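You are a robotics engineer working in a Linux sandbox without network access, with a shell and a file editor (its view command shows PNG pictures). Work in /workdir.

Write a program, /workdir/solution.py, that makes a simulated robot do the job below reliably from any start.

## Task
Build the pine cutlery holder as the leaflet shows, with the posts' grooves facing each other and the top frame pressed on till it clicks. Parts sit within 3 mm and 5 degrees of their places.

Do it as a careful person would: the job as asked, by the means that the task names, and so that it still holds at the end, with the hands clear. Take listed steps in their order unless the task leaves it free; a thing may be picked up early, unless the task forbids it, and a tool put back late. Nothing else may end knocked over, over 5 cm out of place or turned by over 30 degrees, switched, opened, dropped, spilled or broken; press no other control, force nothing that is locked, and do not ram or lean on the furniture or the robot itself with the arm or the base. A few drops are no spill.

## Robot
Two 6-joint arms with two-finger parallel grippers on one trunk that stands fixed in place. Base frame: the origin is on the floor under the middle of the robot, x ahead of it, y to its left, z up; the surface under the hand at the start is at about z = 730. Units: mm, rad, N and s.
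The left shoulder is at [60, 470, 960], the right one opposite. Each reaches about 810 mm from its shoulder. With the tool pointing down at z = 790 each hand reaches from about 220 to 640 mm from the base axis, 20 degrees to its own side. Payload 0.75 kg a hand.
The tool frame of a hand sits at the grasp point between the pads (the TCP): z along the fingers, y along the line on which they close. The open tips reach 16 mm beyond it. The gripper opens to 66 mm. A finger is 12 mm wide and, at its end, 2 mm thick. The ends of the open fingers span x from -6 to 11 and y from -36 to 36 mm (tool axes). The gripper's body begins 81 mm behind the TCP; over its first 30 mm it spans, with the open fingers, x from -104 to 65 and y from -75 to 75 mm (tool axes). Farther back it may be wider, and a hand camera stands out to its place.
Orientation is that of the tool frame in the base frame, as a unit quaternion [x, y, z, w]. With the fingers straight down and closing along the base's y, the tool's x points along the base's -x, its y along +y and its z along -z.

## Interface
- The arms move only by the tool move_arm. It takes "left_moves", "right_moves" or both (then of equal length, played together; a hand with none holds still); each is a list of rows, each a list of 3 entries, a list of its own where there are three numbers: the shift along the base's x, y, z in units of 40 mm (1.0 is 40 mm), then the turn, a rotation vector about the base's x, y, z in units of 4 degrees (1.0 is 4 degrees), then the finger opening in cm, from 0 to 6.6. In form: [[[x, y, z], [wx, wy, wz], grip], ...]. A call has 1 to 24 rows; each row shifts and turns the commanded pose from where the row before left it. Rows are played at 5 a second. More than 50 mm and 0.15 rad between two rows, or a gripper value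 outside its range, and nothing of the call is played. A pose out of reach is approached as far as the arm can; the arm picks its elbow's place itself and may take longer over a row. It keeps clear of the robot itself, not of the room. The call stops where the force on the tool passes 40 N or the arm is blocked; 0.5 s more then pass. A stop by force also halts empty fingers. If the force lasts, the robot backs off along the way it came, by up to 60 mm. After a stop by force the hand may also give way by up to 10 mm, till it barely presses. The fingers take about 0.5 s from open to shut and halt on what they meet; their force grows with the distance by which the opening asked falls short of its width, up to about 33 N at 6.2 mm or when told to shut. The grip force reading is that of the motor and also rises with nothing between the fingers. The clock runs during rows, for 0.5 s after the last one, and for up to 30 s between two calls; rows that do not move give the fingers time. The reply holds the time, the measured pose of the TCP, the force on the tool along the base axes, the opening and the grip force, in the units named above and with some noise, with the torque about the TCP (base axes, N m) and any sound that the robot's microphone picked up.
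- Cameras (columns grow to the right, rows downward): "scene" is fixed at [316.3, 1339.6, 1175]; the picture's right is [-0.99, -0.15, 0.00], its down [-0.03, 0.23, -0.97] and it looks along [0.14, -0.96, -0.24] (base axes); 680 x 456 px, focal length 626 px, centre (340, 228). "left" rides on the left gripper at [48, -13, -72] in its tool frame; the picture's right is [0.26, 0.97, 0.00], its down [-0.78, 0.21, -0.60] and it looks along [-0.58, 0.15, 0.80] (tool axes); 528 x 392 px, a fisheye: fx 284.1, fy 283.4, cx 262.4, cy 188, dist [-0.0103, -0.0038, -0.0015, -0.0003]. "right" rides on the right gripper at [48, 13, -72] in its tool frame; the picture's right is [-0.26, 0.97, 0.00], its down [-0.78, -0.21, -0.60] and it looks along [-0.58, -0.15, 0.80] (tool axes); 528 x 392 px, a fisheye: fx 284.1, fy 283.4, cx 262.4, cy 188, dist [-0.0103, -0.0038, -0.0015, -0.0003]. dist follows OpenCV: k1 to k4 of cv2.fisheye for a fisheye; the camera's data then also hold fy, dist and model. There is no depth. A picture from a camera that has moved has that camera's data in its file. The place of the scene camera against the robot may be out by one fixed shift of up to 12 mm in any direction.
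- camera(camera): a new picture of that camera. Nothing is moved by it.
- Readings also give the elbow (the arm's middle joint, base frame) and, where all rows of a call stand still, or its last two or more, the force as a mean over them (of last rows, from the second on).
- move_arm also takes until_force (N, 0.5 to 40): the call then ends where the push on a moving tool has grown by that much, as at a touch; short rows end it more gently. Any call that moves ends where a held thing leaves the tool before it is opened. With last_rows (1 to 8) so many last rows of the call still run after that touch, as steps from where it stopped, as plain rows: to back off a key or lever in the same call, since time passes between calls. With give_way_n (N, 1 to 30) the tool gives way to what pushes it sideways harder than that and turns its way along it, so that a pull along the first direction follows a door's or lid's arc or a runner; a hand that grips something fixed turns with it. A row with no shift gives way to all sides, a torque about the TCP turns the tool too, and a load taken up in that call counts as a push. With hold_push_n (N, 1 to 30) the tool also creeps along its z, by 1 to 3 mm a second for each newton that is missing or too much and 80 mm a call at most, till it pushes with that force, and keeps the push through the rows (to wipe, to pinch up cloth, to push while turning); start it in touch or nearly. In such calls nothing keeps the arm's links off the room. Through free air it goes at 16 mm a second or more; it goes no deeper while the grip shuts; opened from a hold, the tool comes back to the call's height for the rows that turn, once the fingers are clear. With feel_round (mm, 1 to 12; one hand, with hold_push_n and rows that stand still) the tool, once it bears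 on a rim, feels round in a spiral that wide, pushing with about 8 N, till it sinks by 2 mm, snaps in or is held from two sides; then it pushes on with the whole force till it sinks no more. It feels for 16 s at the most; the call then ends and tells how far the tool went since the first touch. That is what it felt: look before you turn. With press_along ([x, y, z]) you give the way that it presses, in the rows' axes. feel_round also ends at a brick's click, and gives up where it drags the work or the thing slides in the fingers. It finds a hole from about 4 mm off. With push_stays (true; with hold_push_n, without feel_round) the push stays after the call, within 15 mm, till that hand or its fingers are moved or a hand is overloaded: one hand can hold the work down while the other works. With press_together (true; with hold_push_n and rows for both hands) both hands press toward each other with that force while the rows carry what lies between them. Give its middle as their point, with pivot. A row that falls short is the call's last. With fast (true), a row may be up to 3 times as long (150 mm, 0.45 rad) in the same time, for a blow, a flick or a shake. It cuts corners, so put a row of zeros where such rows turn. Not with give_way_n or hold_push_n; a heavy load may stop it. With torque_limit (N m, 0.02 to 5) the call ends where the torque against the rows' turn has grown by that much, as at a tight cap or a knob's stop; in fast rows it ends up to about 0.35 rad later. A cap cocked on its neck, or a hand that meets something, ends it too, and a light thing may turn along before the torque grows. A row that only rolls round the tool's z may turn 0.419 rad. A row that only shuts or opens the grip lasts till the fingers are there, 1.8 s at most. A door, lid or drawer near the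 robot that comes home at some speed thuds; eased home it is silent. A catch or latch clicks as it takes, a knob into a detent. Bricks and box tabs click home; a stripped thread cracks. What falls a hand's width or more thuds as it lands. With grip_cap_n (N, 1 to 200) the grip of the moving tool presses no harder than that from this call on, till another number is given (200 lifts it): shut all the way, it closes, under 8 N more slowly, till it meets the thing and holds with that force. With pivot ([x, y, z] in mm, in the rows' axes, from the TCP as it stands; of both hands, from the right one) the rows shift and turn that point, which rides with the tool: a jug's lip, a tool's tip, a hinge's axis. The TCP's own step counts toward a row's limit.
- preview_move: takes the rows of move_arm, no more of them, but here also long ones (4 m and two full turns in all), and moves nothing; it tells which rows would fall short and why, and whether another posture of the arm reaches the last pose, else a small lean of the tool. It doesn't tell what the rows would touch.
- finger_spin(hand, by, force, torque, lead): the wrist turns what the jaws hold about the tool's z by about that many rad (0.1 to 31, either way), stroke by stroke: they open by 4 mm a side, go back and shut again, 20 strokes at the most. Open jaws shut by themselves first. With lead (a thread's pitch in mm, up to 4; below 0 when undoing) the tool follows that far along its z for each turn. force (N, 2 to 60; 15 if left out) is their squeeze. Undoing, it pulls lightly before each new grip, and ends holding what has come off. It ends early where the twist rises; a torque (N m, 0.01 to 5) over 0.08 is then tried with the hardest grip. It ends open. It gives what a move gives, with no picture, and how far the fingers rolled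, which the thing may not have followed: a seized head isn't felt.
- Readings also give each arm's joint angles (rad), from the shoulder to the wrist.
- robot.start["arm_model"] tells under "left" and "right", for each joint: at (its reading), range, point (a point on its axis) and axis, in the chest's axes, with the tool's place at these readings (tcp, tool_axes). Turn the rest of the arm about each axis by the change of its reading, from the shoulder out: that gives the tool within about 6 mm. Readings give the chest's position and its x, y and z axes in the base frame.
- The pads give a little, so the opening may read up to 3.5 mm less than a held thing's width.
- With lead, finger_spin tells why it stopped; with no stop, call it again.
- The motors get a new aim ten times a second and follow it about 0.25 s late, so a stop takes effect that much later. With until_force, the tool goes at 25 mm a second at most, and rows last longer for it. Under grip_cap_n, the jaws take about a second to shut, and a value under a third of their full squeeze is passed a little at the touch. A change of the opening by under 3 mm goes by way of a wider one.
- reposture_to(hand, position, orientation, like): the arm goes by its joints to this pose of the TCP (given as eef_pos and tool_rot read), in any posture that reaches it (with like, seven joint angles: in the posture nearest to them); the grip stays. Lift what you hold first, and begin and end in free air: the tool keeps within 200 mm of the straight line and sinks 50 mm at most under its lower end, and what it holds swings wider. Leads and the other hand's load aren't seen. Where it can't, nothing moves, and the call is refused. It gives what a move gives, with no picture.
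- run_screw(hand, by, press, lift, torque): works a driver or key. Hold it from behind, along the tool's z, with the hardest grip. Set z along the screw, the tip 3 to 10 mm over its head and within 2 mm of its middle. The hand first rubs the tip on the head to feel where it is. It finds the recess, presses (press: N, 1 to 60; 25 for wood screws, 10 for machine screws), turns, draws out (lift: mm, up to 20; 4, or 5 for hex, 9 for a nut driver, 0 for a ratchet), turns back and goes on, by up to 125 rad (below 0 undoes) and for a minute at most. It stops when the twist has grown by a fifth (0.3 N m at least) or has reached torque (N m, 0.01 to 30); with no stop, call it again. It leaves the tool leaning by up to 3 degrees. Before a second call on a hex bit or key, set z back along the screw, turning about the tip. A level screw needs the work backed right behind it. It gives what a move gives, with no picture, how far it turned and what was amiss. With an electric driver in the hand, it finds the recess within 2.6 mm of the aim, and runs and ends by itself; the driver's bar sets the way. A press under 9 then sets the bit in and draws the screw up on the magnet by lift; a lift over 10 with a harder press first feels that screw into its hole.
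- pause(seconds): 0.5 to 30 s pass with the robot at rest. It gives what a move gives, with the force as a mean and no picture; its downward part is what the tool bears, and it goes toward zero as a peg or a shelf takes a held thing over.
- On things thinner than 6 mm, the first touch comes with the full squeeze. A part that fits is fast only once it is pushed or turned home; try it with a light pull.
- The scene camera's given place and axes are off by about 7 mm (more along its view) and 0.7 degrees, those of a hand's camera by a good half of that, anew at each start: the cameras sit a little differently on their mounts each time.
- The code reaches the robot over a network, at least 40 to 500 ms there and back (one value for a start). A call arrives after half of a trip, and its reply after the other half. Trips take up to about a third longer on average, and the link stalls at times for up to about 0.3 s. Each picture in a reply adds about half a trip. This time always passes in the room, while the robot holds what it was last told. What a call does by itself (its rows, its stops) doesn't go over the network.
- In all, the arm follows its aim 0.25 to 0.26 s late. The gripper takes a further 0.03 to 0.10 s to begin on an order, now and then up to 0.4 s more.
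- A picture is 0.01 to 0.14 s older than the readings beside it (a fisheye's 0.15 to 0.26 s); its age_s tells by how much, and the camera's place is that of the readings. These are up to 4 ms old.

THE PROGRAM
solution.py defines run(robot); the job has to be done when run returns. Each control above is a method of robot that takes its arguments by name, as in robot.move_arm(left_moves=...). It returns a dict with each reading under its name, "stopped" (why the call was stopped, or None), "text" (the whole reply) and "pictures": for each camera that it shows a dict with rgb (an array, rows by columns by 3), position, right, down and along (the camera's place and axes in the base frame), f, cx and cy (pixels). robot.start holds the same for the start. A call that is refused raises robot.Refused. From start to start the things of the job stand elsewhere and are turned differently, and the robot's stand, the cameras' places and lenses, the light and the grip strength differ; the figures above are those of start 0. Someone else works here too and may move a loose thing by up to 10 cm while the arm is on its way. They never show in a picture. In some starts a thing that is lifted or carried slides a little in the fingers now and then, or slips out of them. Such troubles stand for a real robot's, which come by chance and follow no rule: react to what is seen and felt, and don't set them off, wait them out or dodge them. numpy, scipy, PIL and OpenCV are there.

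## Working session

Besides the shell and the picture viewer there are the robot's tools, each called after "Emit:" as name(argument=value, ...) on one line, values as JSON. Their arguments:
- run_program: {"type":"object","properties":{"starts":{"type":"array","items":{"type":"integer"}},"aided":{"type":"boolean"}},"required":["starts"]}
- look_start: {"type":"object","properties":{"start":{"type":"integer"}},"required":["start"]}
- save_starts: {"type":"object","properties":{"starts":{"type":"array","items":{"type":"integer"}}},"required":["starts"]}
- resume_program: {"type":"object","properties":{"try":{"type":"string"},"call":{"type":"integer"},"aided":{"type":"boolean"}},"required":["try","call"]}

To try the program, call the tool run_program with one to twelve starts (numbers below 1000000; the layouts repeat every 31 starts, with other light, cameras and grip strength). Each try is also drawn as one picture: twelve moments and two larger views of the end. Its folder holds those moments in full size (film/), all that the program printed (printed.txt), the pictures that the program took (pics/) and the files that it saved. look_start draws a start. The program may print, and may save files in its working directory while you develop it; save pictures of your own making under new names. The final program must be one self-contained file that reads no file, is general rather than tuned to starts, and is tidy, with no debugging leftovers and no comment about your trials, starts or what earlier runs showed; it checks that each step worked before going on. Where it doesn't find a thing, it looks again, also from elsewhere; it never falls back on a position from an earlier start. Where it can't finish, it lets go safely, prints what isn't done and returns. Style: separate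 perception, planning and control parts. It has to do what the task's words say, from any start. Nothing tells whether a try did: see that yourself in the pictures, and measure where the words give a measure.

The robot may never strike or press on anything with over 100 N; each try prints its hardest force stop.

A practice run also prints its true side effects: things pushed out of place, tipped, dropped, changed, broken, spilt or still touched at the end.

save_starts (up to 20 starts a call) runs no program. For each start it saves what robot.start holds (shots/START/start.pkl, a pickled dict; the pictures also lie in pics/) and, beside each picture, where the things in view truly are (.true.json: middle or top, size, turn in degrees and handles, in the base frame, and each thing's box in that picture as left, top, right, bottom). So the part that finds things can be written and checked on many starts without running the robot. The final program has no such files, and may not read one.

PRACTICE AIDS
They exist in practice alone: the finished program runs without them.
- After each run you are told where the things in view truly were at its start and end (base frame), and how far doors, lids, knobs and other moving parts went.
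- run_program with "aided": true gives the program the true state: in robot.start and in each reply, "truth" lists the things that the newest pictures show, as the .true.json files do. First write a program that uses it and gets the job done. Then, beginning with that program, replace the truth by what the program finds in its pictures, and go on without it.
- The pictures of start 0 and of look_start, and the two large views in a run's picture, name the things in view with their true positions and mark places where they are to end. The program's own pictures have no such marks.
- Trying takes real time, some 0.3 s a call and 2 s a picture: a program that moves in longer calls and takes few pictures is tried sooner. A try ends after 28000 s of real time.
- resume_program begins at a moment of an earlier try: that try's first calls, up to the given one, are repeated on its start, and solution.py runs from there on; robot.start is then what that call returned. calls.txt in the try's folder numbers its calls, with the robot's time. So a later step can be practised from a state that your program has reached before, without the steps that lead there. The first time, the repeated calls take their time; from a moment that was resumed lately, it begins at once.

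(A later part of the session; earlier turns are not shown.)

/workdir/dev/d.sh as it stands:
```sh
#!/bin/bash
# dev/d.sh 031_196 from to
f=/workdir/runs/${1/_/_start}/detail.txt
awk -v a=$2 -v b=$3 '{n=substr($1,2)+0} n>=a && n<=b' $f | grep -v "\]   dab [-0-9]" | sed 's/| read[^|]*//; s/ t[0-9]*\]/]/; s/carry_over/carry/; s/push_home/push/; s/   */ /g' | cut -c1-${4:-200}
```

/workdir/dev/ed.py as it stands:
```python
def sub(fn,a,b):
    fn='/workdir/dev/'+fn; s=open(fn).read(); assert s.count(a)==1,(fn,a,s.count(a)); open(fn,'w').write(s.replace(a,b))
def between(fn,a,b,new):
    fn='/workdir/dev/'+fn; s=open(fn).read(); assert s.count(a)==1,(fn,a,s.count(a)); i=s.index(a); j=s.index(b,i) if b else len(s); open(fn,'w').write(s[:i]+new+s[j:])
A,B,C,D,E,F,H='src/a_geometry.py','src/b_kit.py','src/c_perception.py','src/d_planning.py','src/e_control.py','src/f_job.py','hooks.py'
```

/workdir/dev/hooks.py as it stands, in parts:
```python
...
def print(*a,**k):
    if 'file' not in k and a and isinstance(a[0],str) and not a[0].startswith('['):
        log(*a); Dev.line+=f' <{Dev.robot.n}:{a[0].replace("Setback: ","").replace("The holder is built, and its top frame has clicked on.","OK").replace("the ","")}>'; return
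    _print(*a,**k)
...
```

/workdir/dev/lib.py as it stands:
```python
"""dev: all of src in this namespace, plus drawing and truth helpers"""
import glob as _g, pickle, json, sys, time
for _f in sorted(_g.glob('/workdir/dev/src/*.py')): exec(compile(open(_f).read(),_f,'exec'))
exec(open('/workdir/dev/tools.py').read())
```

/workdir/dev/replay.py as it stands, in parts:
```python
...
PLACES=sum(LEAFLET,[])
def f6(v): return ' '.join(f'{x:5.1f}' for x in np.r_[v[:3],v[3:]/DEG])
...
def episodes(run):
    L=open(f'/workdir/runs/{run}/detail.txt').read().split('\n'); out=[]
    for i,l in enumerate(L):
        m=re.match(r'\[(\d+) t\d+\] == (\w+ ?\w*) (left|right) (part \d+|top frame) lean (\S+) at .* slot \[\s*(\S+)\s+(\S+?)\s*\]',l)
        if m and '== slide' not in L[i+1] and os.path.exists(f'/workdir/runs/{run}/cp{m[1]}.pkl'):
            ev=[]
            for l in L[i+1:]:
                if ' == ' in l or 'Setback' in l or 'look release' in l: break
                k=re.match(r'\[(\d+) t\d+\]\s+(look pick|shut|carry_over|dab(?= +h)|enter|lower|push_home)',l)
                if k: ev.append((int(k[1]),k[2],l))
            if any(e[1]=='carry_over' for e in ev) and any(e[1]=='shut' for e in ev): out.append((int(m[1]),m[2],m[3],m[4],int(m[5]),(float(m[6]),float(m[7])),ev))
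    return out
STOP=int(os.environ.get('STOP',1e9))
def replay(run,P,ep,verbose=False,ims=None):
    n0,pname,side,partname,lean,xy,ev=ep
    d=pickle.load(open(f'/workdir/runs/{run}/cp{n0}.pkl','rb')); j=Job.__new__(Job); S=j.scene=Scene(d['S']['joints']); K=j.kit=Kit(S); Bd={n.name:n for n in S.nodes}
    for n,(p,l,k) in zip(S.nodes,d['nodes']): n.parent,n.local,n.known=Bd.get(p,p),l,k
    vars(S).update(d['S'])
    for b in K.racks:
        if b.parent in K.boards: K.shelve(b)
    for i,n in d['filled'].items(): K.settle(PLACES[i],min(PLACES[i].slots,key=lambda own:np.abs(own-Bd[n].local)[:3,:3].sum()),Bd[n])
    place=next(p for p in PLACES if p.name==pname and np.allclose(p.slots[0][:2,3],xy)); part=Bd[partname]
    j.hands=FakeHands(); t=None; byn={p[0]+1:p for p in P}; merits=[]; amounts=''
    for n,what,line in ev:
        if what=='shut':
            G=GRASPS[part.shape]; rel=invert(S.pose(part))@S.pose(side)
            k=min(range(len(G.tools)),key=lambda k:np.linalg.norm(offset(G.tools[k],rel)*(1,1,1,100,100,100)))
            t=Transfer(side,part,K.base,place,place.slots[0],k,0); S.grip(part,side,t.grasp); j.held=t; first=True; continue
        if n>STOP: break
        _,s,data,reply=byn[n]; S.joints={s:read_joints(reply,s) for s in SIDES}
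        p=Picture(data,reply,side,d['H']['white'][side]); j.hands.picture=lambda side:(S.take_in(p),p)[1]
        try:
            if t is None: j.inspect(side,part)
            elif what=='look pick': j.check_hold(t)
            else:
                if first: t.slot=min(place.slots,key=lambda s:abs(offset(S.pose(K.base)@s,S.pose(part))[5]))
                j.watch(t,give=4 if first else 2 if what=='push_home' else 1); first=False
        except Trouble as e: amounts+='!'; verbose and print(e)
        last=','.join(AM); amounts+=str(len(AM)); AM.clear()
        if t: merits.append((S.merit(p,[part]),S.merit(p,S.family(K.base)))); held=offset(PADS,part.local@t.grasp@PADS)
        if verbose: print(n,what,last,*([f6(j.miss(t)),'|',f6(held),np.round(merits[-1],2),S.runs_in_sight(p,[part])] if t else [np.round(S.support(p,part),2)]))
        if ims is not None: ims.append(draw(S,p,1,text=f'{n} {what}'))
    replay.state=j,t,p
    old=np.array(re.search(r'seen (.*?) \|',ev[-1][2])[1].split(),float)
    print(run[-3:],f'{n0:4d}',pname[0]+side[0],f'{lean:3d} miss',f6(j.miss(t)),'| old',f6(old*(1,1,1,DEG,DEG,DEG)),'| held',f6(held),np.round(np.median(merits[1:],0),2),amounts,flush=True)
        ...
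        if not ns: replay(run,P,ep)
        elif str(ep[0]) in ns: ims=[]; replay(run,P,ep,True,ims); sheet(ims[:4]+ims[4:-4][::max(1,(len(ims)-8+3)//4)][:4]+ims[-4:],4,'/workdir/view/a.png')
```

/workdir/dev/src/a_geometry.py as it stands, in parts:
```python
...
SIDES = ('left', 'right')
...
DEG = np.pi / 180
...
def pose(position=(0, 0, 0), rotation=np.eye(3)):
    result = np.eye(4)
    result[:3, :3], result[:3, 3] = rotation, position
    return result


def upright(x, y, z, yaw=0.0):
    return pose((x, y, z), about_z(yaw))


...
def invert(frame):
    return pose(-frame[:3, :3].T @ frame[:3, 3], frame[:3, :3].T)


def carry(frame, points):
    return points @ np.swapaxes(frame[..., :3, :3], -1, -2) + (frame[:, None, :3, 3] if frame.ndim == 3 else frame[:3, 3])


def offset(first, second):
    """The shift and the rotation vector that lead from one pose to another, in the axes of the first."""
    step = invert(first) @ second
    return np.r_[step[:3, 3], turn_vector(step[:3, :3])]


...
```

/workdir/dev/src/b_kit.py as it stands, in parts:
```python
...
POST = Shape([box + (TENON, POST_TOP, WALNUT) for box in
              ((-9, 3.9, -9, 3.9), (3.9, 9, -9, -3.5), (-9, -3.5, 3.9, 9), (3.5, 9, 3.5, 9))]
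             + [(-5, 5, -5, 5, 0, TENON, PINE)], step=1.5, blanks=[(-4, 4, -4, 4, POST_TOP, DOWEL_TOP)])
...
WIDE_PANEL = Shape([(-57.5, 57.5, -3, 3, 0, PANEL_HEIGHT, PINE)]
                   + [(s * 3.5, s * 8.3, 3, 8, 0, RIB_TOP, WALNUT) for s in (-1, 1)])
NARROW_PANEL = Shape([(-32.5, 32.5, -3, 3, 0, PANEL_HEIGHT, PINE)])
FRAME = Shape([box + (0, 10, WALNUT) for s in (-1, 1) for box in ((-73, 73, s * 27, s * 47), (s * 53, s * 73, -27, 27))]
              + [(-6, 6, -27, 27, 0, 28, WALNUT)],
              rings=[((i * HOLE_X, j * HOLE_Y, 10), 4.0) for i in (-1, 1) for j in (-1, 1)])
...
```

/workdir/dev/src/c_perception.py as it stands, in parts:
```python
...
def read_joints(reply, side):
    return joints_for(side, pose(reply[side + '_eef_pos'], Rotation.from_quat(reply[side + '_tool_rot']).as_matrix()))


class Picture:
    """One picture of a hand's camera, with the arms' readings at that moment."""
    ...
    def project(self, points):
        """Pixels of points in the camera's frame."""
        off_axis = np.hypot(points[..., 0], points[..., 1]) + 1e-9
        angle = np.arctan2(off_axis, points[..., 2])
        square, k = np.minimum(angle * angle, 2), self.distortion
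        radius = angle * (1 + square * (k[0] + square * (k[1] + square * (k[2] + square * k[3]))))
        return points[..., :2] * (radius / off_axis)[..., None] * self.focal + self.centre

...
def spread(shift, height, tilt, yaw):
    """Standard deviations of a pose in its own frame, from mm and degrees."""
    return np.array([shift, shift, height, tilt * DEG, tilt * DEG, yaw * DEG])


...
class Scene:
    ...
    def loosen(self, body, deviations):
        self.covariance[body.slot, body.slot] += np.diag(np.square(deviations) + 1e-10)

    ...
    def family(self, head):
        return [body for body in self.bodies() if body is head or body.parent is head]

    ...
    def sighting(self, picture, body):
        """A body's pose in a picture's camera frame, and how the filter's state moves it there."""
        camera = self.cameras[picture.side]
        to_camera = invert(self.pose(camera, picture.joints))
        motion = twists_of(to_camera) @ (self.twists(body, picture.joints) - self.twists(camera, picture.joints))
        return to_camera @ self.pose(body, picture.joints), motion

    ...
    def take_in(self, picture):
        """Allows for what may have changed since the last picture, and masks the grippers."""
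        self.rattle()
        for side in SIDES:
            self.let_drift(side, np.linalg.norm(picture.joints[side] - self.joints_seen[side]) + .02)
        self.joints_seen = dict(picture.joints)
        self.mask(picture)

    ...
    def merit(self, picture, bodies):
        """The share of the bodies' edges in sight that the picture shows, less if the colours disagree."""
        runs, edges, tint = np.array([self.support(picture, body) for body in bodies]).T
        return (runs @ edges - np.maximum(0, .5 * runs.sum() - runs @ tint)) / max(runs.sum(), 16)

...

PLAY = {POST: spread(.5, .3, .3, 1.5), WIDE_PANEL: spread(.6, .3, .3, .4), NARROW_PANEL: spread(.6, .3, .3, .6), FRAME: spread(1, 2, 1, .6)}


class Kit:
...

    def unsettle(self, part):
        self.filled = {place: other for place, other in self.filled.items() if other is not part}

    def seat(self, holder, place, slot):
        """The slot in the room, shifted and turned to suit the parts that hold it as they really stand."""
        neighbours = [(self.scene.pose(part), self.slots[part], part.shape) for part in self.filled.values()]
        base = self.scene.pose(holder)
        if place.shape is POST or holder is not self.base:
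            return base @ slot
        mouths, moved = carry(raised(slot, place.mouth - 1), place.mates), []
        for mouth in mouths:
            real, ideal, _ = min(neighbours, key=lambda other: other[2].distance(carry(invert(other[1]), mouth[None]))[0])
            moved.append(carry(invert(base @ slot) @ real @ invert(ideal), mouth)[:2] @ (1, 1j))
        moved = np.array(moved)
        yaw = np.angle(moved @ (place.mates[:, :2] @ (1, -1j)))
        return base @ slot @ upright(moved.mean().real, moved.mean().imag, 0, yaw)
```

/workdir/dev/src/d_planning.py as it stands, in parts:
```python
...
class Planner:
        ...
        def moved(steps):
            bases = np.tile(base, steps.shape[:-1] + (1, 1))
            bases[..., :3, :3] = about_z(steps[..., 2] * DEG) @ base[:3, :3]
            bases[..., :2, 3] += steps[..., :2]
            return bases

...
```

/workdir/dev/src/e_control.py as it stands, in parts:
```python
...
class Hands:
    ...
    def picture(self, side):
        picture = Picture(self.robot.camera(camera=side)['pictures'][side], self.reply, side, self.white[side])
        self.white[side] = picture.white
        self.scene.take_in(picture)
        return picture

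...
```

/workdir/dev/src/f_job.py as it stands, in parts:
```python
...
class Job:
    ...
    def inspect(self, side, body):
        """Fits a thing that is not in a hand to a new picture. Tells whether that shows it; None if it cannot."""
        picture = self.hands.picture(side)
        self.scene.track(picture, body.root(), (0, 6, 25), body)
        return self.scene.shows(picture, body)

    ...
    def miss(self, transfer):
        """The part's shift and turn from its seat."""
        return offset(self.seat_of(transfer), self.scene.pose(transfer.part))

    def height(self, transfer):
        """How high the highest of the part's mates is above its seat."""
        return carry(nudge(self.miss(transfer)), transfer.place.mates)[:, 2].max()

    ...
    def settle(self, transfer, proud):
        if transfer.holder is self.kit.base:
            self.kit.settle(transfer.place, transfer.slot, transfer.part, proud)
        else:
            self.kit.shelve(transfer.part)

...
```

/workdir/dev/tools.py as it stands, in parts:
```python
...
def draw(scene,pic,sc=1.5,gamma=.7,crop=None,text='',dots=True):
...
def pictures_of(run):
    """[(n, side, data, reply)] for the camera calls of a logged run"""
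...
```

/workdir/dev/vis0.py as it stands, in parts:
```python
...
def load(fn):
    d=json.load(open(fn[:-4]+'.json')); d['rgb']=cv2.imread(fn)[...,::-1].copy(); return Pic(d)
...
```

```bash
cd /workdir/dev; cat > t41.py <<'EOF'
import replay as R, sys
from replay import *
tilt=float(sys.argv[1]); run=sys.argv[2].replace('_','_start'); n0=int(sys.argv[3])
import lib
lib.PLAY[POST]=spread(.5,.3,tilt,1.5)
if len(sys.argv)>4: lib.PLAY[WIDE_PANEL]=np.array([1.5,.6,.3,.6*DEG,.5*DEG,.4*DEG])
P=pictures_of(run); ep=next(e for e in episodes(run) if e[0]==n0)
w=Job.watch
def watch(j,t,give=1.0):
    try: w(j,t,give)
    finally:
        S=j.scene; m=offset(S.pose(j.kit.base)@t.slot,S.pose(t.part))
        print(f'h{j.height(t):5.1f} vs base',f6(m),' posts',' '.join('(%4.1f %4.1f)'%tuple((carry(b.local,np.array([0,0,100.]))-carry(j.kit.slots[b],np.array([0,0,100.])))[:2]) for p,b in sorted(j.kit.filled.items(),key=lambda kv:PLACES.index(kv[0])) if b.shape is POST),'%.2f'%S.merit(j.hands.picture.p,S.family(j.kit.base)) if hasattr(j.hands.picture,'p') else '')
Job.watch=watch
replay(run,P,ep)
EOF
python t41.py .3 031_197 220 > /tmp/a.txt & python t41.py 1.2 031_197 220 1 > /tmp/b.txt; wait; cat /tmp/a.txt /tmp/b.txt
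```

```text
h123.9 vs base   1.7   0.8 123.2  -0.0   0.8   0.2  posts ( 0.9  0.3) ( 0.0 -0.0) (-0.1 -0.3) (-1.6  0.5) 
h101.6 vs base   1.0  -0.2 101.0  -0.2   0.6  -0.3  posts ( 1.0  0.3) ( 0.0 -0.0) (-0.2 -0.3) (-1.4  0.5) 
h104.2 vs base   2.2   0.2 103.9  -0.2  -0.3  -0.0  posts ( 1.1  0.2) ( 0.1 -0.0) (-0.1 -0.2) (-1.5  0.4) 
h 90.7 vs base   1.3   1.0  90.7  -0.1  -0.1  -0.1  posts ( 1.1  0.3) ( 0.1 -0.0) ( 0.1 -0.1) (-1.5  0.2) 
h 90.6 vs base   0.8   2.0  90.1   0.5  -0.6   0.0  posts ( 0.4  0.1) ( 0.1 -0.0) ( 0.0 -0.1) (-0.9  0.4) 
h 89.4 vs base  -0.6   1.0  89.3  -0.2   0.1   0.1  posts (-0.8  0.3) ( 0.1 -0.0) ( 0.0 -0.1) (-0.3  0.3) 
h 94.9 vs base  -6.7  -1.0  90.3  -0.9   4.7  -0.5  posts (-0.4  0.1) ( 0.1 -0.0) ( 0.2  0.0) ( 0.3  0.5) 
h100.9 vs base  -4.1  -2.0  99.6  -0.2   1.3  -0.0  posts ( 0.5  0.1) ( 0.2  0.2) ( 0.2 -0.1) ( 0.1  0.5) 
h 99.4 vs base   0.9   1.6  99.2   0.3  -0.2   0.6  posts ( 0.7  0.0) ( 0.5  0.2) ( 0.2 -0.1) ( 0.1  0.4) 
h 90.5 vs base  -0.4   0.4  90.4  -0.1  -0.0  -0.1  posts (-0.4 -0.0) ( 0.6  0.2) ( 0.3 -0.1) ( 0.4  0.4) 
h 84.9 vs base   1.0   0.3  84.6  -0.2  -0.2  -0.2  posts (-0.4 -0.3) ( 0.9  0.3) ( 0.4 -0.1) ( 0.4  0.6) 
h 76.4 vs base   0.3   0.6  76.4  -0.2  -0.1  -0.1  posts (-1.4 -0.1) ( 0.7  0.2) ( 0.5  0.0) ( 0.7  0.6) 
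h 62.4 vs base   0.4   0.5  62.4  -0.2  -0.0  -0.2  posts (-2.0 -0.2) ( 0.6  0.2) ( 0.6  0.0) ( 0.9  0.6) 
h 43.3 vs base   0.6   0.4  43.3  -0.4  -0.0   0.1  posts (-2.8 -0.3) ( 0.6  0.1) ( 0.5  0.0) ( 1.1  0.6) 
h 25.3 vs base   0.8  -0.7  24.8  -0.9  -0.5  -0.4  posts (-2.6 -0.1) ( 0.5 -0.7) ( 0.5  0.0) ( 0.9  0.8) 
h 10.7 vs base   0.6  -1.5   9.9  -0.9  -0.9  -0.9  posts (-2.0 -0.1) ( 0.2 -0.6) ( 0.4  0.1) ( 0.7  0.8) 
h  2.3 vs base  -2.9  -1.8   1.4  -1.0  -1.0  -1.1  posts (-1.7  0.1) ( 0.3 -0.3) ( 0.4  0.1) ( 0.7  0.7) 
197  220 wl   0 miss  -2.3  -1.7   1.4  -1.0  -1.0  -0.8 | old   0.2  -2.0   4.4  -1.1  -5.8  -1.1 | held  -1.7   0.3   1.8  -0.1   5.4   0.1 [0.83 0.86] 11233333333333333335
h123.9 vs base   1.3   0.8 123.3  -0.0   0.6   0.2  posts ( 0.5  0.5) ( 0.2 -0.1) ( 0.2 -0.8) (-1.9  0.6) 
h101.4 vs base   0.6  -0.1 101.1  -0.2   0.3  -0.3  posts ( 0.7  0.5) ( 0.1 -0.1) (-0.1 -0.9) (-1.8  0.5) 
h104.5 vs base   1.7   0.2 104.1  -0.2  -0.4   0.0  posts ( 1.0  0.3) ( 0.2 -0.1) ( 0.0 -0.3) (-1.8  0.5) 
h 90.9 vs base   0.9   1.1  90.7  -0.1  -0.2  -0.1  posts ( 0.8  0.4) ( 0.4 -0.1) ( 0.4 -0.0) (-1.8  0.1) 
h 90.9 vs base   0.4   2.1  90.2   0.5  -0.7  -0.1  posts (-0.1  0.4) ( 0.3 -0.1) ( 0.2 -0.1) (-1.1  0.6) 
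h 89.5 vs base  -1.1   1.0  89.4  -0.2  -0.1   0.0  posts (-1.5  0.4) ( 0.3 -0.0) ( 0.2 -0.1) (-0.6  0.4) 
h 94.9 vs base  -6.8  -1.0  90.4  -1.0   4.6  -0.5  posts (-3.2  0.2) ( 0.2 -0.0) ( 0.9  0.4) ( 0.3  0.6) 
h100.7 vs base  -4.1  -1.9  99.5  -0.2   1.3   0.0  posts (-1.8  0.0) ( 0.8  0.5) ( 0.5  0.0) ( 0.2  0.5) 
h 99.8 vs base   0.1   0.5  99.6  -0.5  -0.2   0.3  posts ( 0.5  0.1) ( 1.6  0.2) ( 0.7  0.1) (-0.0  0.5) 
h 91.0 vs base  -1.6  -0.7  90.9  -0.8   0.0  -0.5  posts (-0.8  0.1) ( 1.4  0.2) ( 0.9  0.0) ( 0.2  0.6) 
h 85.5 vs base  -0.2  -0.8  85.3  -0.9  -0.2  -0.5  posts (-0.6 -0.2) ( 2.3  0.5) ( 1.1  0.3) ( 0.3  0.9) 
h 77.2 vs base  -1.3  -0.6  77.2  -0.9   0.0  -0.6  posts (-2.0  0.1) ( 2.0  0.5) ( 1.3  0.2) ( 0.5  0.9) 
h 63.2 vs base  -1.1  -0.8  63.1  -0.9  -0.0  -0.6  posts (-2.6 -0.1) ( 1.8  0.4) ( 1.6 -0.0) ( 0.7  0.8) 
h 44.1 vs base  -1.0  -0.8  44.0  -1.0  -0.1  -0.5  posts (-3.6 -0.2) ( 1.6  0.3) ( 1.6  0.1) ( 0.8  1.0) 
h 25.7 vs base   0.4  -1.6  25.0  -1.0  -0.7  -0.9  posts (-5.1 -0.1) ( 1.2 -0.3) ( 1.4  0.0) ( 0.8  1.0) 
h 11.0 vs base   1.5  -1.5   9.9  -1.0  -1.2  -0.9  posts (-5.0 -0.3) ( 1.4 -0.3) ( 1.2  0.1) ( 0.8  1.1) 
h  5.8 vs base   0.5  -1.6   2.3  -1.2  -3.7  -0.7  posts (-6.1  0.3) ( 1.3 -1.4) ( 1.1  0.1) ( 0.8  1.8) 
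197  220 wl   0 miss   2.9  -0.9   2.3  -1.1  -3.7   0.2 | old   0.2  -2.0   4.4  -1.1  -5.8  -1.1 | held  -1.7   0.4   2.4  -0.0   2.7  -0.2 [0.81 0.87] 11233333333333333333
```

```bash
cd /workdir/dev; cat > t42.py <<'EOF'
import replay as R, sys
from replay import *
run=sys.argv[1].replace('_','_start'); n0=int(sys.argv[2]); want=[int(a) for a in sys.argv[3:]]
P=pictures_of(run); ep=next(e for e in episodes(run) if e[0]==n0); ns=[e[0] for e in ep[-1] if e[1] not in('shut','look pick')]
w=Job.watch; ims=[]; k=[0]
def watch(j,t,give=1.0):
    w(j,t,give); n=ns[k[0]]; k[0]+=1
    if n in want:
        S=j.scene; p=j.hands.picture(t.side); fr=S.sighting(p,t.part)[0]
        c=[p.project(carry(fr,np.array([s*t.place.mates[0,0],0,0.]))) for s in (-1,1)]; c=min(c,key=lambda q:q[1]); s=9
        im=draw(S,p,s,text=''); raw=cv2.resize(p.rgb,None,fx=s,fy=s,interpolation=cv2.INTER_CUBIC)[...,::-1]
        x0,y0=int(max(0,c[0]-32)*s),int(max(0,c[1]-32)*s)
        ims.append(np.vstack([a[y0:y0+64*s,x0:x0+64*s] for a in (raw,im)]))
Job.watch=watch; R.STOP=max(want)
replay(run,P,ep); cv2.imwrite('/workdir/view/a.png',np.hstack(ims))
EOF
grep -n "def draw" -A14 tools.py; python t42.py 031_197 220 238 240 244
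```

```text
9:def draw(scene,pic,sc=1.5,gamma=.7,crop=None,text='',dots=True):
10-    im=(255*(pic.rgb/255.)**gamma).astype(np.uint8); im[~pic.clear,2]=np.minimum(im[~pic.clear,2].astype(int)+40,255)
11-    x0,y0,x1,y1=crop or (0,0,im.shape[1],im.shape[0])
12-    im=cv2.resize(im[y0:y1,x0:x1],None,fx=sc,fy=sc,interpolation=cv2.INTER_CUBIC)
13-    for b in scene.bodies() if dots else ():
14-        i=scene.in_sight(pic,b,b.shape.points)
15-        for u in pic.project(carry(scene.sighting(pic,b)[0],b.shape.points[i])):
16-            cv2.circle(im,tuple((((u-[x0,y0]+.5)*sc-.5)*16).astype(int)),8,(0,255,0),-1,cv2.LINE_AA,4)
17-    cv2.putText(im,text,(4,14),0,.5,(255,255,0),1)
18-    return im
19-def truth(s):
20-    T={}
21-    for c in ['scene','left','right']:
22-        for t in json.load(open(f'/workdir/shots/{s%31}/pics/000_{c}.true.json'))['things']: T[(t['name'],tuple(t['centre']))]=t
23-    return list(T.values())
197  220 wl   0 miss  -1.5  -0.4  90.0  -0.9   0.6   0.3 | old   0.2  -2.0   4.4  -1.1  -5.8  -1.1 | held  -0.1   0.1  -0.6   0.0  -0.1   0.1 [0.81 0.86] 112333333
```

View /workdir/view/a.png

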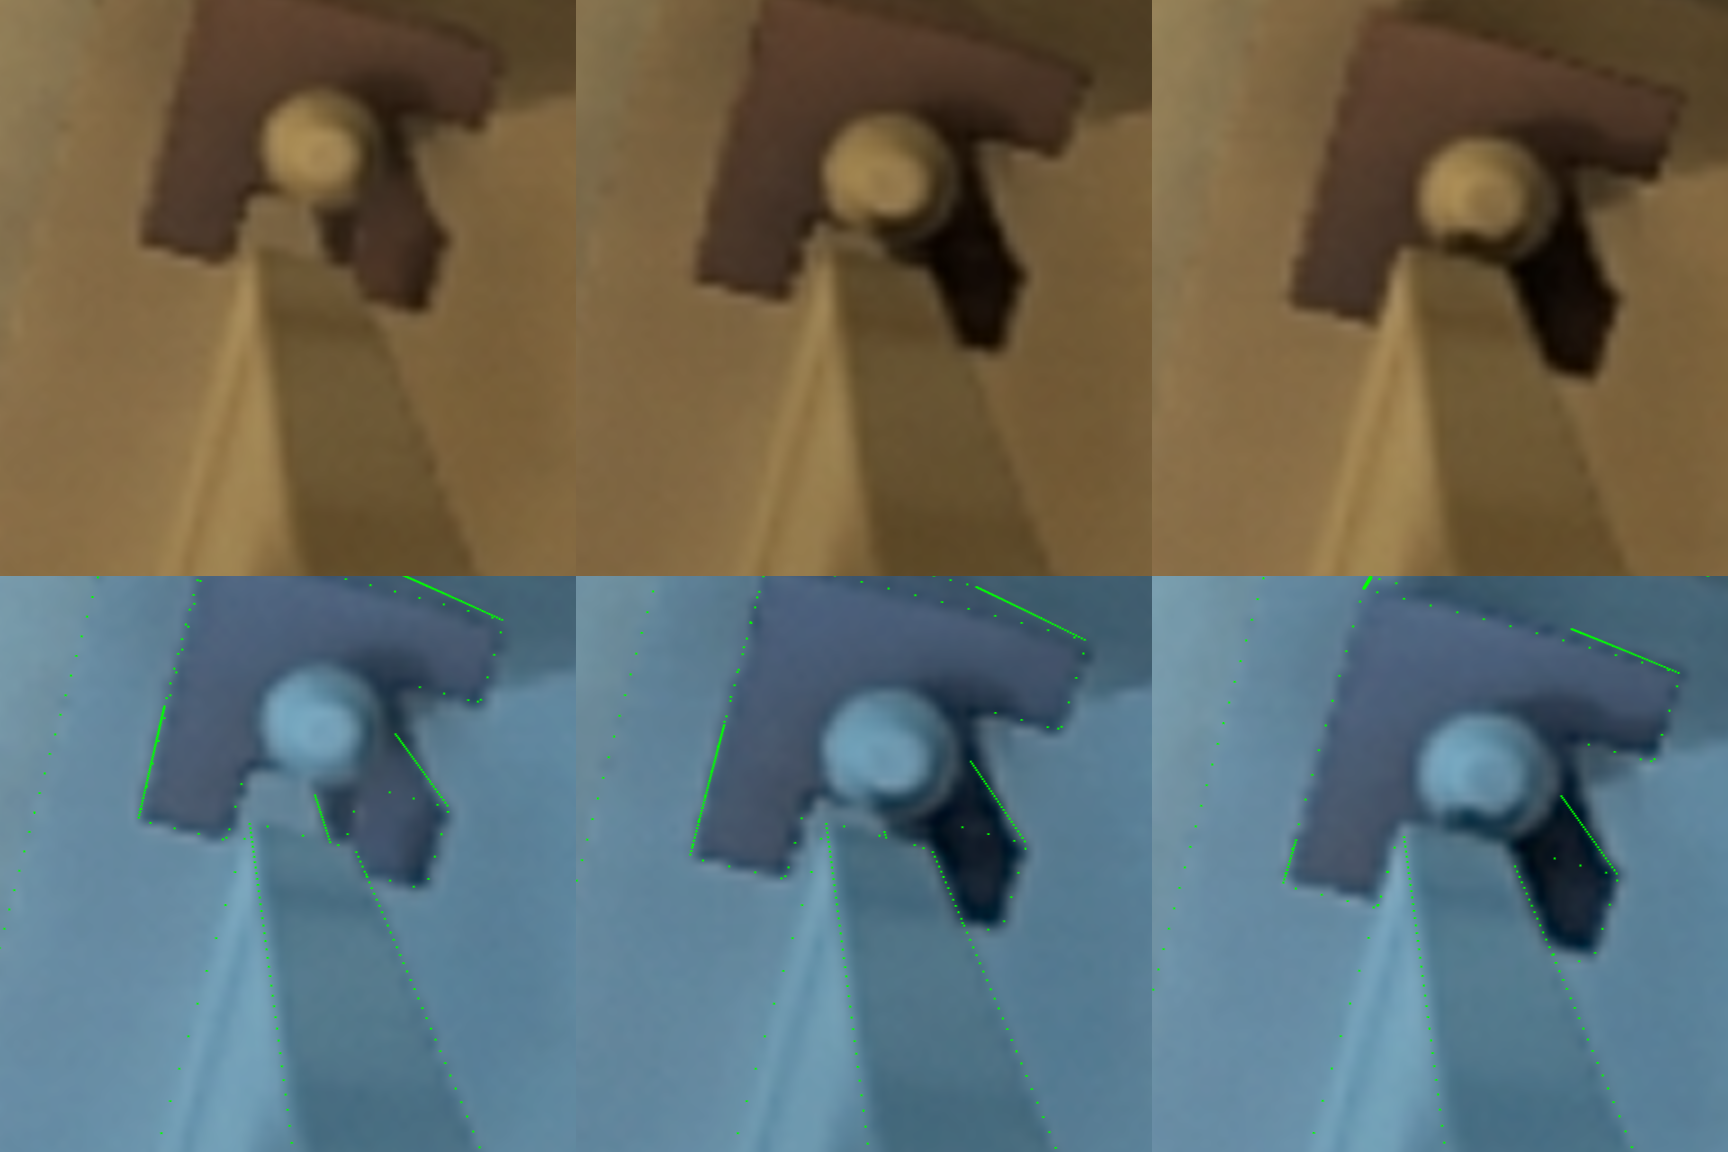

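```bash
cd /workdir; ls -d runs/0[12]?_* runs/03[01]_* | wc -l; grep -h -o "Setback.*" runs/02[2-9]_*/detail.txt runs/03[01]_*/detail.txt | cut -c1-90 | sed 's/[0-9.]\+/N/g' | sort | uniq -c | sort -rn | head -30; grep -l -i "left the\|leaves\|slip" runs/*/detail.txt runs/*/printed.txt 2>/dev/null; grep -h -i "left the\|thud" runs/*/detail.txt | cut -c1-200 | head -20
```

```text
71
     20 Setback: the left arm's move ended early: out of reachN
     19 Setback: the base is not where it should beN
     14 Setback: the wide panel stuck on its way downN
     13 Setback: no arm can fit the wide panelN
     12 Setback: the divider is not in the fingers as it should beN
     12 Setback: the corner post stuck on its way downN
     11 Setback: the corner post is not where it wasN
     11 Setback: the base was not foundN
     10 Setback: the top frame is not where it should beN
     10 Setback: the corner post did not go inN
      8 Setback: the wide panel did not go inN
      8 Setback: the end panel is not in the fingers as it should beN
      8 Setback: the divider stuck on its way downN
      6 Setback: the divider is not where it wasN
      3 Setback: the top frame stuck on its way downN
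      3 Setback: the part N is not where it should beN
      3 Setback: the base is not where it wasN
      2 Setback: the right arm's move ended early: stopped in row N (right hand): the held thing l
      2 Setback: the end panel is not where it wasN
      1 Setback: the wide panel does not stand in its placeN
      1 Setback: the wide panel does not go right downN
      1 Setback: the top frame is not where it wasN
      1 Setback: the right arm's move ended early: stopped in row N (right hand): the held thing 
      1 Setback: the right arm's move ended early: stopped in row N (right hand): the force on the
      1 Setback: the right arm's move ended early: out of reachN
      1 Setback: the corner post is not in the fingers as it should beN
runs/024_start127/detail.txt
runs/024_start134/detail.txt
runs/031_start188/detail.txt
runs/011_start12/printed.txt
[445 t729]    ! stopped in row 6 (right hand): the held thing left the tool; the commanded pose is now the measured one ['stopped in row 6 (right hand): the held thing left the tool; the commanded pos
[445 t732] Setback: the right arm's move ended early: stopped in row 6 (right hand): the held thing left the tool; the commanded pose is now the measured one.
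[445 t1013]    ! stopped in row 21 (right hand): the held thing left the tool; the commanded pose is now the measured one ['heard: thud, thud', 'stopped in row 21 (right hand): the held thing left the
[445 t1019] Setback: the right arm's move ended early: stopped in row 21 (right hand): the held thing left the tool; the commanded pose is now the measured one.
[491 t1132]  cl10:15b1 [Sr0c] <105:part 2 is not where it should be.> <130:base is not where it should be.> <155:base is not where it should be.> <179:base is not where it should be.> <207:base is not
[907 t1399]    !  ['heard: thud']
[929 t1460]  Pl30 <24:base is not where it was.> cl0:9 cl10:11 cl0:2 [Sl0c] <257:corner post stuck on its way down.> <289:corner post stuck on its way down.> <324:corner post stuck on its way down.> <
[397 t653]    ! stopped in row 1 (right hand): the held thing left the tool; the commanded pose is now the measured one ['stopped in row 1 (right hand): the held thing left the tool; the commanded pos
[397 t654] Setback: the right arm's move ended early: stopped in row 1 (right hand): the held thing left the tool; the commanded pose is now the measured one.
```

```bash
cd /workdir; for r in 024_127 024_134; do echo $r; dev/d.sh $r 432 450 170 | tail -9;  done; dev/d.sh 031_188 388 416 170; grep -i "left the\|thud" runs/011_start12/printed.txt | cut -c1-200 | head -3
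```

```text
024_127
[436] fitted divider dabs 3 blocked 0 final 0.38 0.55 0.08 -0.14 0.30 0.51 part 9:34/0.97/0.96
[436] == top frame right top frame lean 0 at [ 0. 2. 23.] slot [0. 0.] cost 0.0
[439] look pick ov14 top frame:139/0.84/0.89
[441] look pick ov14 top frame:123/0.72/0.79
[442] shut 10.7 33.1
[444] look pick ov14 top frame:105/0.73/0.90
[445] ! stopped in row 6 (right hand): the held thing left the tool; the commanded pose is now the measured one ['stopped in row 6 (right hand): the held thing left the t
[445] Setback: the right arm's move ended early: stopped in row 6 (right hand): the held thing left the tool; the commanded pose is now the measured one.
[450] locate post board True 404.69 306.11 729.64 -0.01 0.00 -86.35 post board:86/0.98/0.99
024_134
[433] locate post board True 308.06 151.83 729.32 0.02 -0.10 -92.23 post board:77/0.44/0.84
[437] locate panel board False
[439] locate panel board False
[442] locate panel board True 310.66 -335.08 730.06 0.05 0.02 -89.73 panel board:66/0.39/0.58
[444] locate top frame True 416.58 -405.70 742.74 0.30 1.56 -16.18 top frame:122/0.57/0.83
[445] ! stopped in row 21 (right hand): the held thing left the tool; the commanded pose is now the measured one ['heard: thud, thud', 'stopped in row 21 (right hand): th
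[445] Setback: the right arm's move ended early: stopped in row 21 (right hand): the held thing left the tool; the commanded pose is now the measured one.
[450] locate post board False
[390] look pick ov13 True top frame:175/0.73/0.86 top frame:175/0.73/0.86 t0
[392] look pick ov13 True top frame:152/0.70/0.85 top frame:152/0.70/0.85 t0
[393] shut 13.0 21.2
[395] look pick held 1.58 -0.19 -0.23 -0.03 0.08 -0.12 top frame:142/0.61/0.87 t4,t12,t35,t35
[397] ! stopped in row 1 (right hand): the held thing left the tool; the commanded pose is now the measured one ['stopped in row 1 (right hand): the held thing left the t
[397] Setback: the right arm's move ended early: stopped in row 1 (right hand): the held thing left the tool; the commanded pose is now the measured one.
[402] locate post board True 395.73 202.03 730.11 -0.01 -0.01 -89.22 post board:87/0.98/1.00
[406] locate panel board True 404.70 -344.06 729.86 -0.01 -0.01 -90.29 panel board:85/1.00/0.98
[409] locate top frame True 440.40 -493.22 737.41 4.79 -2.36 66.36 top frame:231/0.84/0.90
[412] locate base True 344.56 -16.57 729.85 0.15 -0.02 -6.71 base:64/0.98/0.85
[412] == top frame right top frame lean 0 at [-0. -2. 23.] slot [0. 0.] cost 0.0 tip [0. 0. 0.]
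[415] look pick ov14 True top frame:179/0.75/0.88 top frame:179/0.75/0.88 t0
   ! 63 116.8 stopped in row 5 (left hand): the held thing left the tool; the commanded pose is now the measured one ['stopped in row 5 (left hand): the held thing left the tool; the commanded pose is
```

```bash
cd /workdir; python - <<'EOF'
import pickle,numpy as np
for r,a,b in (('031_start188',392,398),('024_start127',441,446),('011_start12',56,66)):
    try: L=pickle.load(open(f'runs/{r}/log.pkl','rb'))
    except Exception as e: print(r,e); continue
    for n in range(a,min(b,len(L))+1):
        name,args,o=L[n-1]
        if name=='camera': continue
        s='left' if 'left_moves' in args else 'right'
        print(r,n,len(args.get(s+'_moves',[])),o['time'],o[s+'_eef_pos'],o[s+'_grip_width'],o[s+'_grasp_force'],o['stopped'])
EOF
grep -n "" runs/011_start12/printed.txt | cut -c1-170 | tail -22
```

```text
031_start188 393 1 648.8 [438.5, -496.5, 760.0] 13.0 21.2 None
031_start188 394 7 650.9 [438.6, -497.4, 772.5] 13.0 20.6 None
031_start188 396 6 653.4 [438.5, -497.1, 898.4] 0.0 16.4 None
031_start188 397 22 654.2 [438.3, -497.1, 898.8] 0.0 16.7 stopped in row 1 (right hand): the held thing left the tool; the commanded pose is now the measured one
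031_start188 398 4 655.7 [439.3, -496.7, 900.8] 0.0 16.1 None
024_start127 442 1 727.0 [447.2, -327.2, 767.3] 10.7 33.1 None
024_start127 443 7 729.2 [445.6, -327.2, 779.0] 10.7 33.4 None
024_start127 445 6 732.1 [445.7, -328.2, 899.5] 0.1 25.5 stopped in row 6 (right hand): the held thing left the tool; the commanded pose is now the measured one
024_start127 446 4 733.7 [445.2, -328.2, 899.6] 0.1 26.1 None
011_start12 56 10 108.3 [440.4, 49.6, 841.0] 17.1 20.7 None
011_start12 59 8 111.2 [440.0, 49.8, 831.4] 17.1 19.8 None
011_start12 60 5 112.9 [440.0, 49.9, 829.5] 17.1 19.6 None
011_start12 61 5 114.5 [435.0, 50.3, 817.4] 17.1 20.2 None
011_start12 64 5 116.8 [418.5, 64.2, 778.6] 0.1 13.8 stopped in row 5 (left hand): the held thing left the tool; the commanded pose is now the measured one
011_start12 65 5 118.5 [413.0, 69.0, 769.6] 0.1 14.0 None
107:   ! 166 314.1 None ['stops so far: 2, the hardest at 40 N']
108:lower [ 0.06  1.35 11.29  0.07 -0.21  0.01] t314 F[-0.7  0.   7.5] T[0.17 0.04 0.07] w17.2
109: seen [ 0.28  1.33 11.34  0.1  -0.23 -0.03]
110:   ! 169 317.1 None ['stops so far: 2, the hardest at 40 N']
111:in [ 5.34  4.48 10.86  0.78 -1.15  0.07] t317 F[-2.2  1.3 15. ] T[0.18 0.16 0.02] w17.2
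112:   ! 170 318.8 None ['stops so far: 2, the hardest at 40 N']
113:push 4 [ 2.57  2.09  2.8   0.42 -0.55 -0.08] t319 F[ 0.6 -2.7 14.6] T[0.03 0.1  0.02] w17.2
114:   ! 171 320.4 None ['stops so far: 2, the hardest at 40 N']
115:push 8 [-4.11  0.02 -6.47 -0.32  0.47 -0.07] t320 F[ 1.3  0.2 14.9] T[ 0.06 -0.11  0.03] w17.2
116: seen [-3.52  0.06 -6.41 -0.24  0.97 -0.75] [ 0.29 -0.09 -0.29  0.23  0.62 -1.45]
117:   ! 174 323.0 None ['stops so far: 2, the hardest at 40 N']
118:push 14 [-14.62  -2.44 -18.53  -1.29   2.49  -0.42] t323 F[ 3.7 -0.2 13.3] T[-0.14 -0.27 -0.09] w17.6
119:   ! 175 324.6 None ['stops so far: 2, the hardest at 40 N']
120:push 20 [-31.17 -12.75 -37.85  -3.6    4.58   0.48] t325 F[1.5 3.2 6.1] T[-0.13 -0.17  0.08] w17.5
121: seen [-40.18 -10.36 -39.01  -4.77   3.83  -1.07] [ 0.24  1.28 -1.7  -1.05 -0.2  -1.59]
122:   ! 178 327.0 None ['stops so far: 2, the hardest at 40 N']
123:relaxed [-14.7    2.39  -7.14  -1.62   0.52  -1.96] t327 F[ 1.1 -1.5 -3.6] T[ 0.07  0.02 -0.03] w17.5
124:   ! 179 328.0 None ['stops so far: 2, the hardest at 40 N']
125:   ! 180 330.6 None ['stops so far: 2, the hardest at 40 N']
126:final [-14.19   1.23  -6.68  -2.11  -0.21  -2.29] [(67.0, 0.33, 0.68), (46.0, 0.37, 0.45)]
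127:   ! 183 333.2 None ['stops so far: 2, the hardest at 40 N']
128:   ! 184 334.1 None ['stops so far: 2, the hardest at 40 N']
```

```bash
cd /workdir/dev; cp -r src src_031; python - <<'EOF'
from ed import *
# --- lean of the posts, seat along the panel from the base
sub(C,'''    def unsettle(self, part):''','''    def let_lean(self, slot):
        """Allows for the posts at a panel's ends leaning along it: they give way to the lightest touch."""
        for part in self.filled.values():
            if part.shape is POST and abs(carry(invert(slot), self.slots[part][:3, 3])[1]) < 1:
                axis = np.r_[0, 0, 0, self.slots[part][:3, :3].T @ slot[:3, 1]]
                part.play = np.maximum(part.play, np.diag(np.square(LEAN * axis)))

    def unsettle(self, part):''')
sub(C,'''FRAME: spread(1, 2, 1, .6)}
''','''FRAME: spread(1, 2, 1, .6)}
LEAN = 1.3 * DEG
''')
sub(C,'''        """The slot in the room, shifted and turned to suit the parts that hold it as they really stand."""''',
'''        """The slot in the room, shifted and turned to suit the parts that hold it as they really stand.

        A panel is not shifted along itself, for what stands at its ends may have been pushed there by it.
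        """''')
sub(C,'''upright(moved.mean().real, moved.mean().imag, 0, yaw)''','''upright(moved.mean().real * (place.shape is FRAME), moved.mean().imag, 0, yaw)''')
EOF
python - <<'EOF'
s=open('/workdir/dev/replay.py').read()
s=s.replace("def replay(run,P,ep,verbose=False,ims=None):","def replay(run,P,ep,verbose=False,ims=None,chain=False):")
s=s.replace("""    place=next(p for p in PLACES""","""    if chain:
        j,t,_=replay.state; S,K=j.scene,j.kit; Bd={n.name:n for n in S.nodes}
        _,s,data,reply=next(p for p in P if p[0]+1==n0); j.settle(t,max(j.miss(t)[2],0)); j.held=None
        S.joints={s:read_joints(reply,s) for s in SIDES}; p=Picture(data,reply,t.side,d['H']['white'][t.side]); j.hands.picture=lambda side:(S.take_in(p),p)[1]
        S.loosen(K.base,spread(1,0,0,.7)); j.inspect(t.side,t.part); j.settle(t,0)
    place=next(p for p in PLACES""")
s=s.replace("""else 1); first=False""","""else 1); first=False
                if what=='carry_over' and j.height(t)<place.hover+12 and part.shape in (WIDE_PANEL,NARROW_PANEL): K.let_lean(t.slot)""")
open('/workdir/dev/replay.py','w').write(s)
s=open('/workdir/dev/t41.py').read()
s=s.replace("lib.PLAY[POST]=spread(.5,.3,tilt,1.5)","lib.LEAN=tilt*DEG").replace("Job.watch=watch\nreplay(run,P,ep)","E=episodes(run); replay(run,P,E[[e[0] for e in E].index(n0)-1]); Job.watch=watch; replay(run,P,ep,chain=True)")
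open('/workdir/dev/t41.py','w').write(s)
EOF
python t41.py 1.3 031_197 220 > /tmp/a.txt & python t41.py 2.5 031_197 220 > /tmp/b.txt; wait; cat /tmp/a.txt /tmp/b.txt | cut -c1-130
```

```text
197  173 wl   0 miss  -2.7   0.6  -1.1   0.3   1.0  -0.1 | old  -2.3   0.6  -1.4   0.4   0.7  -0.1 | held  -1.2   0.2   1.2   0.1 
h124.3 vs base   1.3   0.6 123.8   0.0   0.5   0.3  posts ( 0.6  0.3) ( 0.6  0.1) ( 1.0  0.2) (-2.0  0.5) 
h102.4 vs base   0.3  -0.5 102.2  -0.1   0.2  -0.2  posts ( 0.6  0.2) ( 0.7  0.1) ( 1.3  0.3) (-2.1  0.5) 
h105.6 vs base   1.5  -0.2 105.0  -0.1  -0.6   0.0  posts ( 0.8 -0.0) ( 0.6  0.0) ( 1.5  0.4) (-2.1  0.4) 
h 92.0 vs base   0.7   0.7  91.6   0.0  -0.4  -0.1  posts ( 0.6  0.0) ( 0.6  0.0) ( 1.5  0.4) (-2.1  0.2) 
h 92.1 vs base  -1.1   0.4  91.7  -0.1  -0.4  -0.1  posts (-0.4 -0.2) ( 0.5  0.0) ( 1.3  0.3) (-1.5  0.3) 
h 91.2 vs base  -2.7  -0.6  90.9  -0.7   0.2  -0.1  posts (-1.8  0.0) ( 0.4  0.0) ( 1.1  0.3) (-0.8  0.3) 
h 95.9 vs base  -7.8  -1.3  91.4  -0.8   4.7  -0.3  posts (-2.9 -0.2) ( 0.4  0.0) ( 1.9  0.5) ( 0.0  0.5) 
h101.2 vs base  -4.5  -2.2 100.0  -0.1   1.2   0.1  posts (-1.9 -0.2) ( 1.0  0.3) ( 1.2  0.3) (-0.0  0.3) 
h100.2 vs base  -0.2   0.1 100.0  -0.3  -0.3   0.4  posts ( 0.5 -0.3) ( 1.6  0.1) ( 1.2  0.3) (-0.2  0.2) 
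h 91.2 vs base  -1.9  -1.1  91.2  -0.6   0.0  -0.4  posts (-0.9 -0.3) ( 1.5  0.1) ( 1.2  0.2) ( 0.0  0.3) 
h 85.5 vs base  -0.5  -1.1  85.4  -0.7  -0.1  -0.4  posts (-0.7 -0.5) ( 2.3  0.2) ( 1.4  0.2) ( 0.2  0.5) 
h 77.2 vs base  -1.5  -0.9  77.2  -0.7  -0.0  -0.5  posts (-2.1 -0.3) ( 2.0  0.2) ( 1.6  0.3) ( 0.3  0.5) 
h 63.0 vs base  -1.1  -1.0  62.9  -0.7  -0.1  -0.6  posts (-2.7 -0.3) ( 1.8  0.2) ( 1.8  0.2) ( 0.6  0.5) 
h 43.7 vs base  -1.0  -1.0  43.7  -0.8  -0.0  -0.5  posts (-3.8 -0.4) ( 1.6  0.1) ( 1.7  0.2) ( 0.7  0.5) 
h 25.2 vs base   1.0  -0.9  24.4  -0.8  -0.8  -0.6  posts (-5.0 -0.2) ( 1.4 -0.9) ( 1.4  0.2) ( 0.6  0.6) 
h 10.7 vs base   1.3  -1.5   9.4  -0.8  -1.3  -1.0  posts (-5.5 -0.4) ( 0.9 -0.7) ( 1.3  0.2) ( 0.5  0.6) 
h  5.6 vs base   0.6  -1.4   1.9  -1.0  -3.8  -0.6  posts (-6.5  0.1) ( 1.4 -1.1) ( 1.2  0.2) ( 0.4  0.5) 
197  220 wl   0 miss   0.6  -0.7   1.9  -1.0  -3.8  -0.0 | old   0.2  -2.0   4.4  -1.1  -5.8  -1.1 | held  -1.8   0.4   2.5   0.0 
197  173 wl   0 miss  -2.7   0.6  -1.1   0.3   1.0  -0.1 | old  -2.3   0.6  -1.4   0.4   0.7  -0.1 | held  -1.2   0.3   1.2   0.1 
h124.6 vs base   1.3   0.5 124.1   0.0   0.5   0.3  posts ( 0.7  0.2) ( 0.7  0.1) ( 1.7  0.3) (-2.1  0.5) 
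h102.5 vs base   0.3  -0.6 102.4  -0.1   0.1  -0.2  posts ( 0.6  0.1) ( 0.7  0.0) ( 2.0  0.4) (-2.1  0.5) 
h105.8 vs base   1.5  -0.2 105.2  -0.1  -0.6   0.0  posts ( 0.8 -0.0) ( 0.7  0.0) ( 2.4  0.4) (-2.1  0.4) 
h 92.1 vs base   0.7   0.7  91.7   0.0  -0.4  -0.1  posts ( 0.6  0.0) ( 0.6  0.0) ( 2.3  0.4) (-2.1  0.2) 
h 92.2 vs base  -1.1   0.4  91.8  -0.1  -0.4  -0.1  posts (-0.4 -0.2) ( 0.5  0.0) ( 2.0  0.4) (-1.5  0.3) 
h 91.2 vs base  -2.7  -0.7  91.0  -0.7   0.2  -0.1  posts (-1.9 -0.0) ( 0.5  0.0) ( 1.7  0.3) (-0.9  0.3) 
h 96.0 vs base  -7.8  -1.3  91.4  -0.8   4.7  -0.4  posts (-3.9 -0.2) ( 0.4  0.0) ( 3.2  0.5) ( 0.0  0.5) 
h101.1 vs base  -4.5  -2.3  99.9  -0.0   1.3   0.1  posts (-3.9 -0.1) ( 1.0  0.2) ( 1.3  0.2) (-0.0  0.3) 
h100.1 vs base  -0.1   0.1  99.8  -0.3  -0.2   0.4  posts (-3.6 -0.3) ( 2.5  0.2) ( 1.3  0.3) (-0.1  0.2) 
h 91.2 vs base  -1.9  -1.1  91.1  -0.6   0.1  -0.4  posts (-3.1 -0.3) ( 2.0  0.1) ( 1.5  0.2) ( 0.1  0.2) 
h 85.3 vs base  -0.6  -1.1  85.2  -0.6  -0.1  -0.5  posts (-0.9 -0.5) ( 3.0  0.2) ( 1.7  0.2) ( 0.2  0.5) 
h 77.0 vs base  -1.6  -0.9  77.0  -0.6   0.0  -0.6  posts (-2.1 -0.3) ( 2.7  0.2) ( 1.9  0.3) ( 0.4  0.5) 
h 62.9 vs base  -1.2  -1.0  62.8  -0.6  -0.1  -0.6  posts (-2.8 -0.4) ( 2.5  0.1) ( 2.5  0.2) ( 0.6  0.5) 
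h 43.6 vs base  -1.1  -1.0  43.5  -0.7  -0.0  -0.6  posts (-3.9 -0.4) ( 2.2  0.1) ( 2.4  0.2) ( 0.7  0.6) 
h 25.3 vs base   0.4  -1.5  24.5  -0.8  -0.8  -0.9  posts (-5.7 -0.4) ( 0.6 -0.5) ( 2.1  0.2) ( 0.5  0.5) 
h 10.6 vs base   1.3  -1.4   9.3  -0.7  -1.3  -1.1  posts (-5.6 -0.4) ( 0.9 -0.6) ( 1.9  0.2) ( 0.5  0.7) 
h  5.5 vs base   0.5  -1.6   1.9  -0.9  -3.8  -0.8  posts (-6.8 -0.1) ( 1.1 -0.3) ( 1.7  0.2) ( 0.4  0.4) 
197  220 wl   0 miss   0.5  -1.3   1.9  -0.9  -3.8  -0.6 | old   0.2  -2.0   4.4  -1.1  -5.8  -1.1 | held  -1.8   0.4   2.5   0.0 
```

```bash
cd /workdir; python - <<'EOF'
import pickle,numpy as np
L=pickle.load(open('runs/031_start197/log.pkl','rb'))
for n,z in zip(range(239,266,2),(885,883,883,883,892,892,884,878,870,857,838,819,804,797)):
    o=L[n-1][2]; print(n,o['left_eef_pos'],round(o['left_eef_pos'][2]-z,1))
EOF
cd dev; sed -i 's/s=9$/s=int(os.environ.get("S",9)); Wd=int(os.environ.get("W",32))/; s/c\[0\]-32/c[0]-Wd/; s/c\[1\]-32/c[1]-Wd/; s/64\*s/2*Wd*s/g' t42.py; cat > t43.py <<'EOF'
import replay as R, sys
from replay import *
run=sys.argv[1].replace('_','_start'); n0=int(sys.argv[2]); want=[int(a) for a in sys.argv[3:]]
P=pictures_of(run); ep=next(e for e in episodes(run) if e[0]==n0); ns=[e[0] for e in ep[-1] if e[1] not in('shut','look pick')]
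w=Job.watch; ims=[]; k=[0]
def watch(j,t,give=1.0):
    w(j,t,give); n=ns[k[0]]; k[0]+=1; print(n,f6(j.miss(t)),'|',f6(offset(PADS,t.part.local@t.grasp@PADS)))
    if n in want:
        S=j.scene; p=j.hands.picture.__closure__ and [c.cell_contents for c in j.hands.picture.__closure__ if isinstance(c.cell_contents,Picture)][0]
        ims.append(draw(S,p,4,crop=(180,0,330,392),text=str(n))[...,::-1])
Job.watch=watch; R.STOP=max(want)
replay(run,P,ep); cv2.imwrite('/workdir/view/a.png',np.hstack(ims))
EOF
python t43.py 031_204 243 258 268 270
```

```text
239 [334.4, 31.2, 916.3] 31.3
241 [333.7, 32.0, 916.8] 33.8
243 [332.9, 32.4, 916.3] 33.3
245 [333.1, 31.3, 920.9] 37.9
247 [330.3, 32.0, 927.6] 35.6
249 [333.8, 32.3, 926.3] 34.3
251 [332.6, 33.2, 918.0] 34.0
253 [333.4, 32.2, 912.4] 34.4
255 [332.7, 33.1, 904.2] 34.2
257 [332.8, 33.6, 890.3] 33.3
259 [333.1, 33.6, 871.0] 33.0
261 [333.4, 33.8, 852.5] 33.5
263 [333.7, 33.6, 837.5] 33.5
265 [331.6, 35.9, 828.8] 31.8
252   0.3  -2.3 123.7  -0.2   0.4   0.8 |   0.2   0.2   0.1   0.2   0.0   0.0
254   0.7   1.8  98.0   0.6   0.3  -0.2 |   0.2   0.2   0.1   0.1   0.0   0.0
256  -1.8   0.8 103.3   0.0  -0.2  -0.1 |   0.2   0.2   0.1   0.0   0.0  -0.0
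258  -0.0  -1.8 102.1  -0.5  -0.2   0.2 |   0.2   0.2   0.2   0.0   0.0  -0.0
260   1.4   1.5  89.2   0.7  -1.1   0.1 |  -0.2   0.4  -0.0  -0.8  -0.9   0.2
262   0.0   0.5  91.9  -0.5  -0.2  -0.3 |  -0.3   0.4   0.1  -0.8  -1.0   0.2
264   0.6   0.6  91.9  -0.3  -0.2   0.1 |  -0.3   0.5   0.1  -0.8  -1.0   0.1
266   0.1   0.8  90.3  -0.2  -0.2   0.2 |  -0.3   0.4   0.1  -0.8  -0.9   0.1
268  -0.3   0.3  91.6  -0.3  -0.2   0.1 |  -0.2   0.4   0.0  -0.8  -0.9   0.1
270   0.6  -1.6  87.5  -0.6  -0.4  -0.2 |  -0.4   0.4  -0.0  -0.8  -1.0   0.1
204  243 wl   0 miss   0.6  -1.6  87.5  -0.6  -0.4  -0.2 | old   0.7  -4.3  85.6  -1.8  -0.3   0.0 | held  -0.4   0.4  -0.0  -0.8  -1.0   0.1 [0.84 0.88] 1113333333333
```

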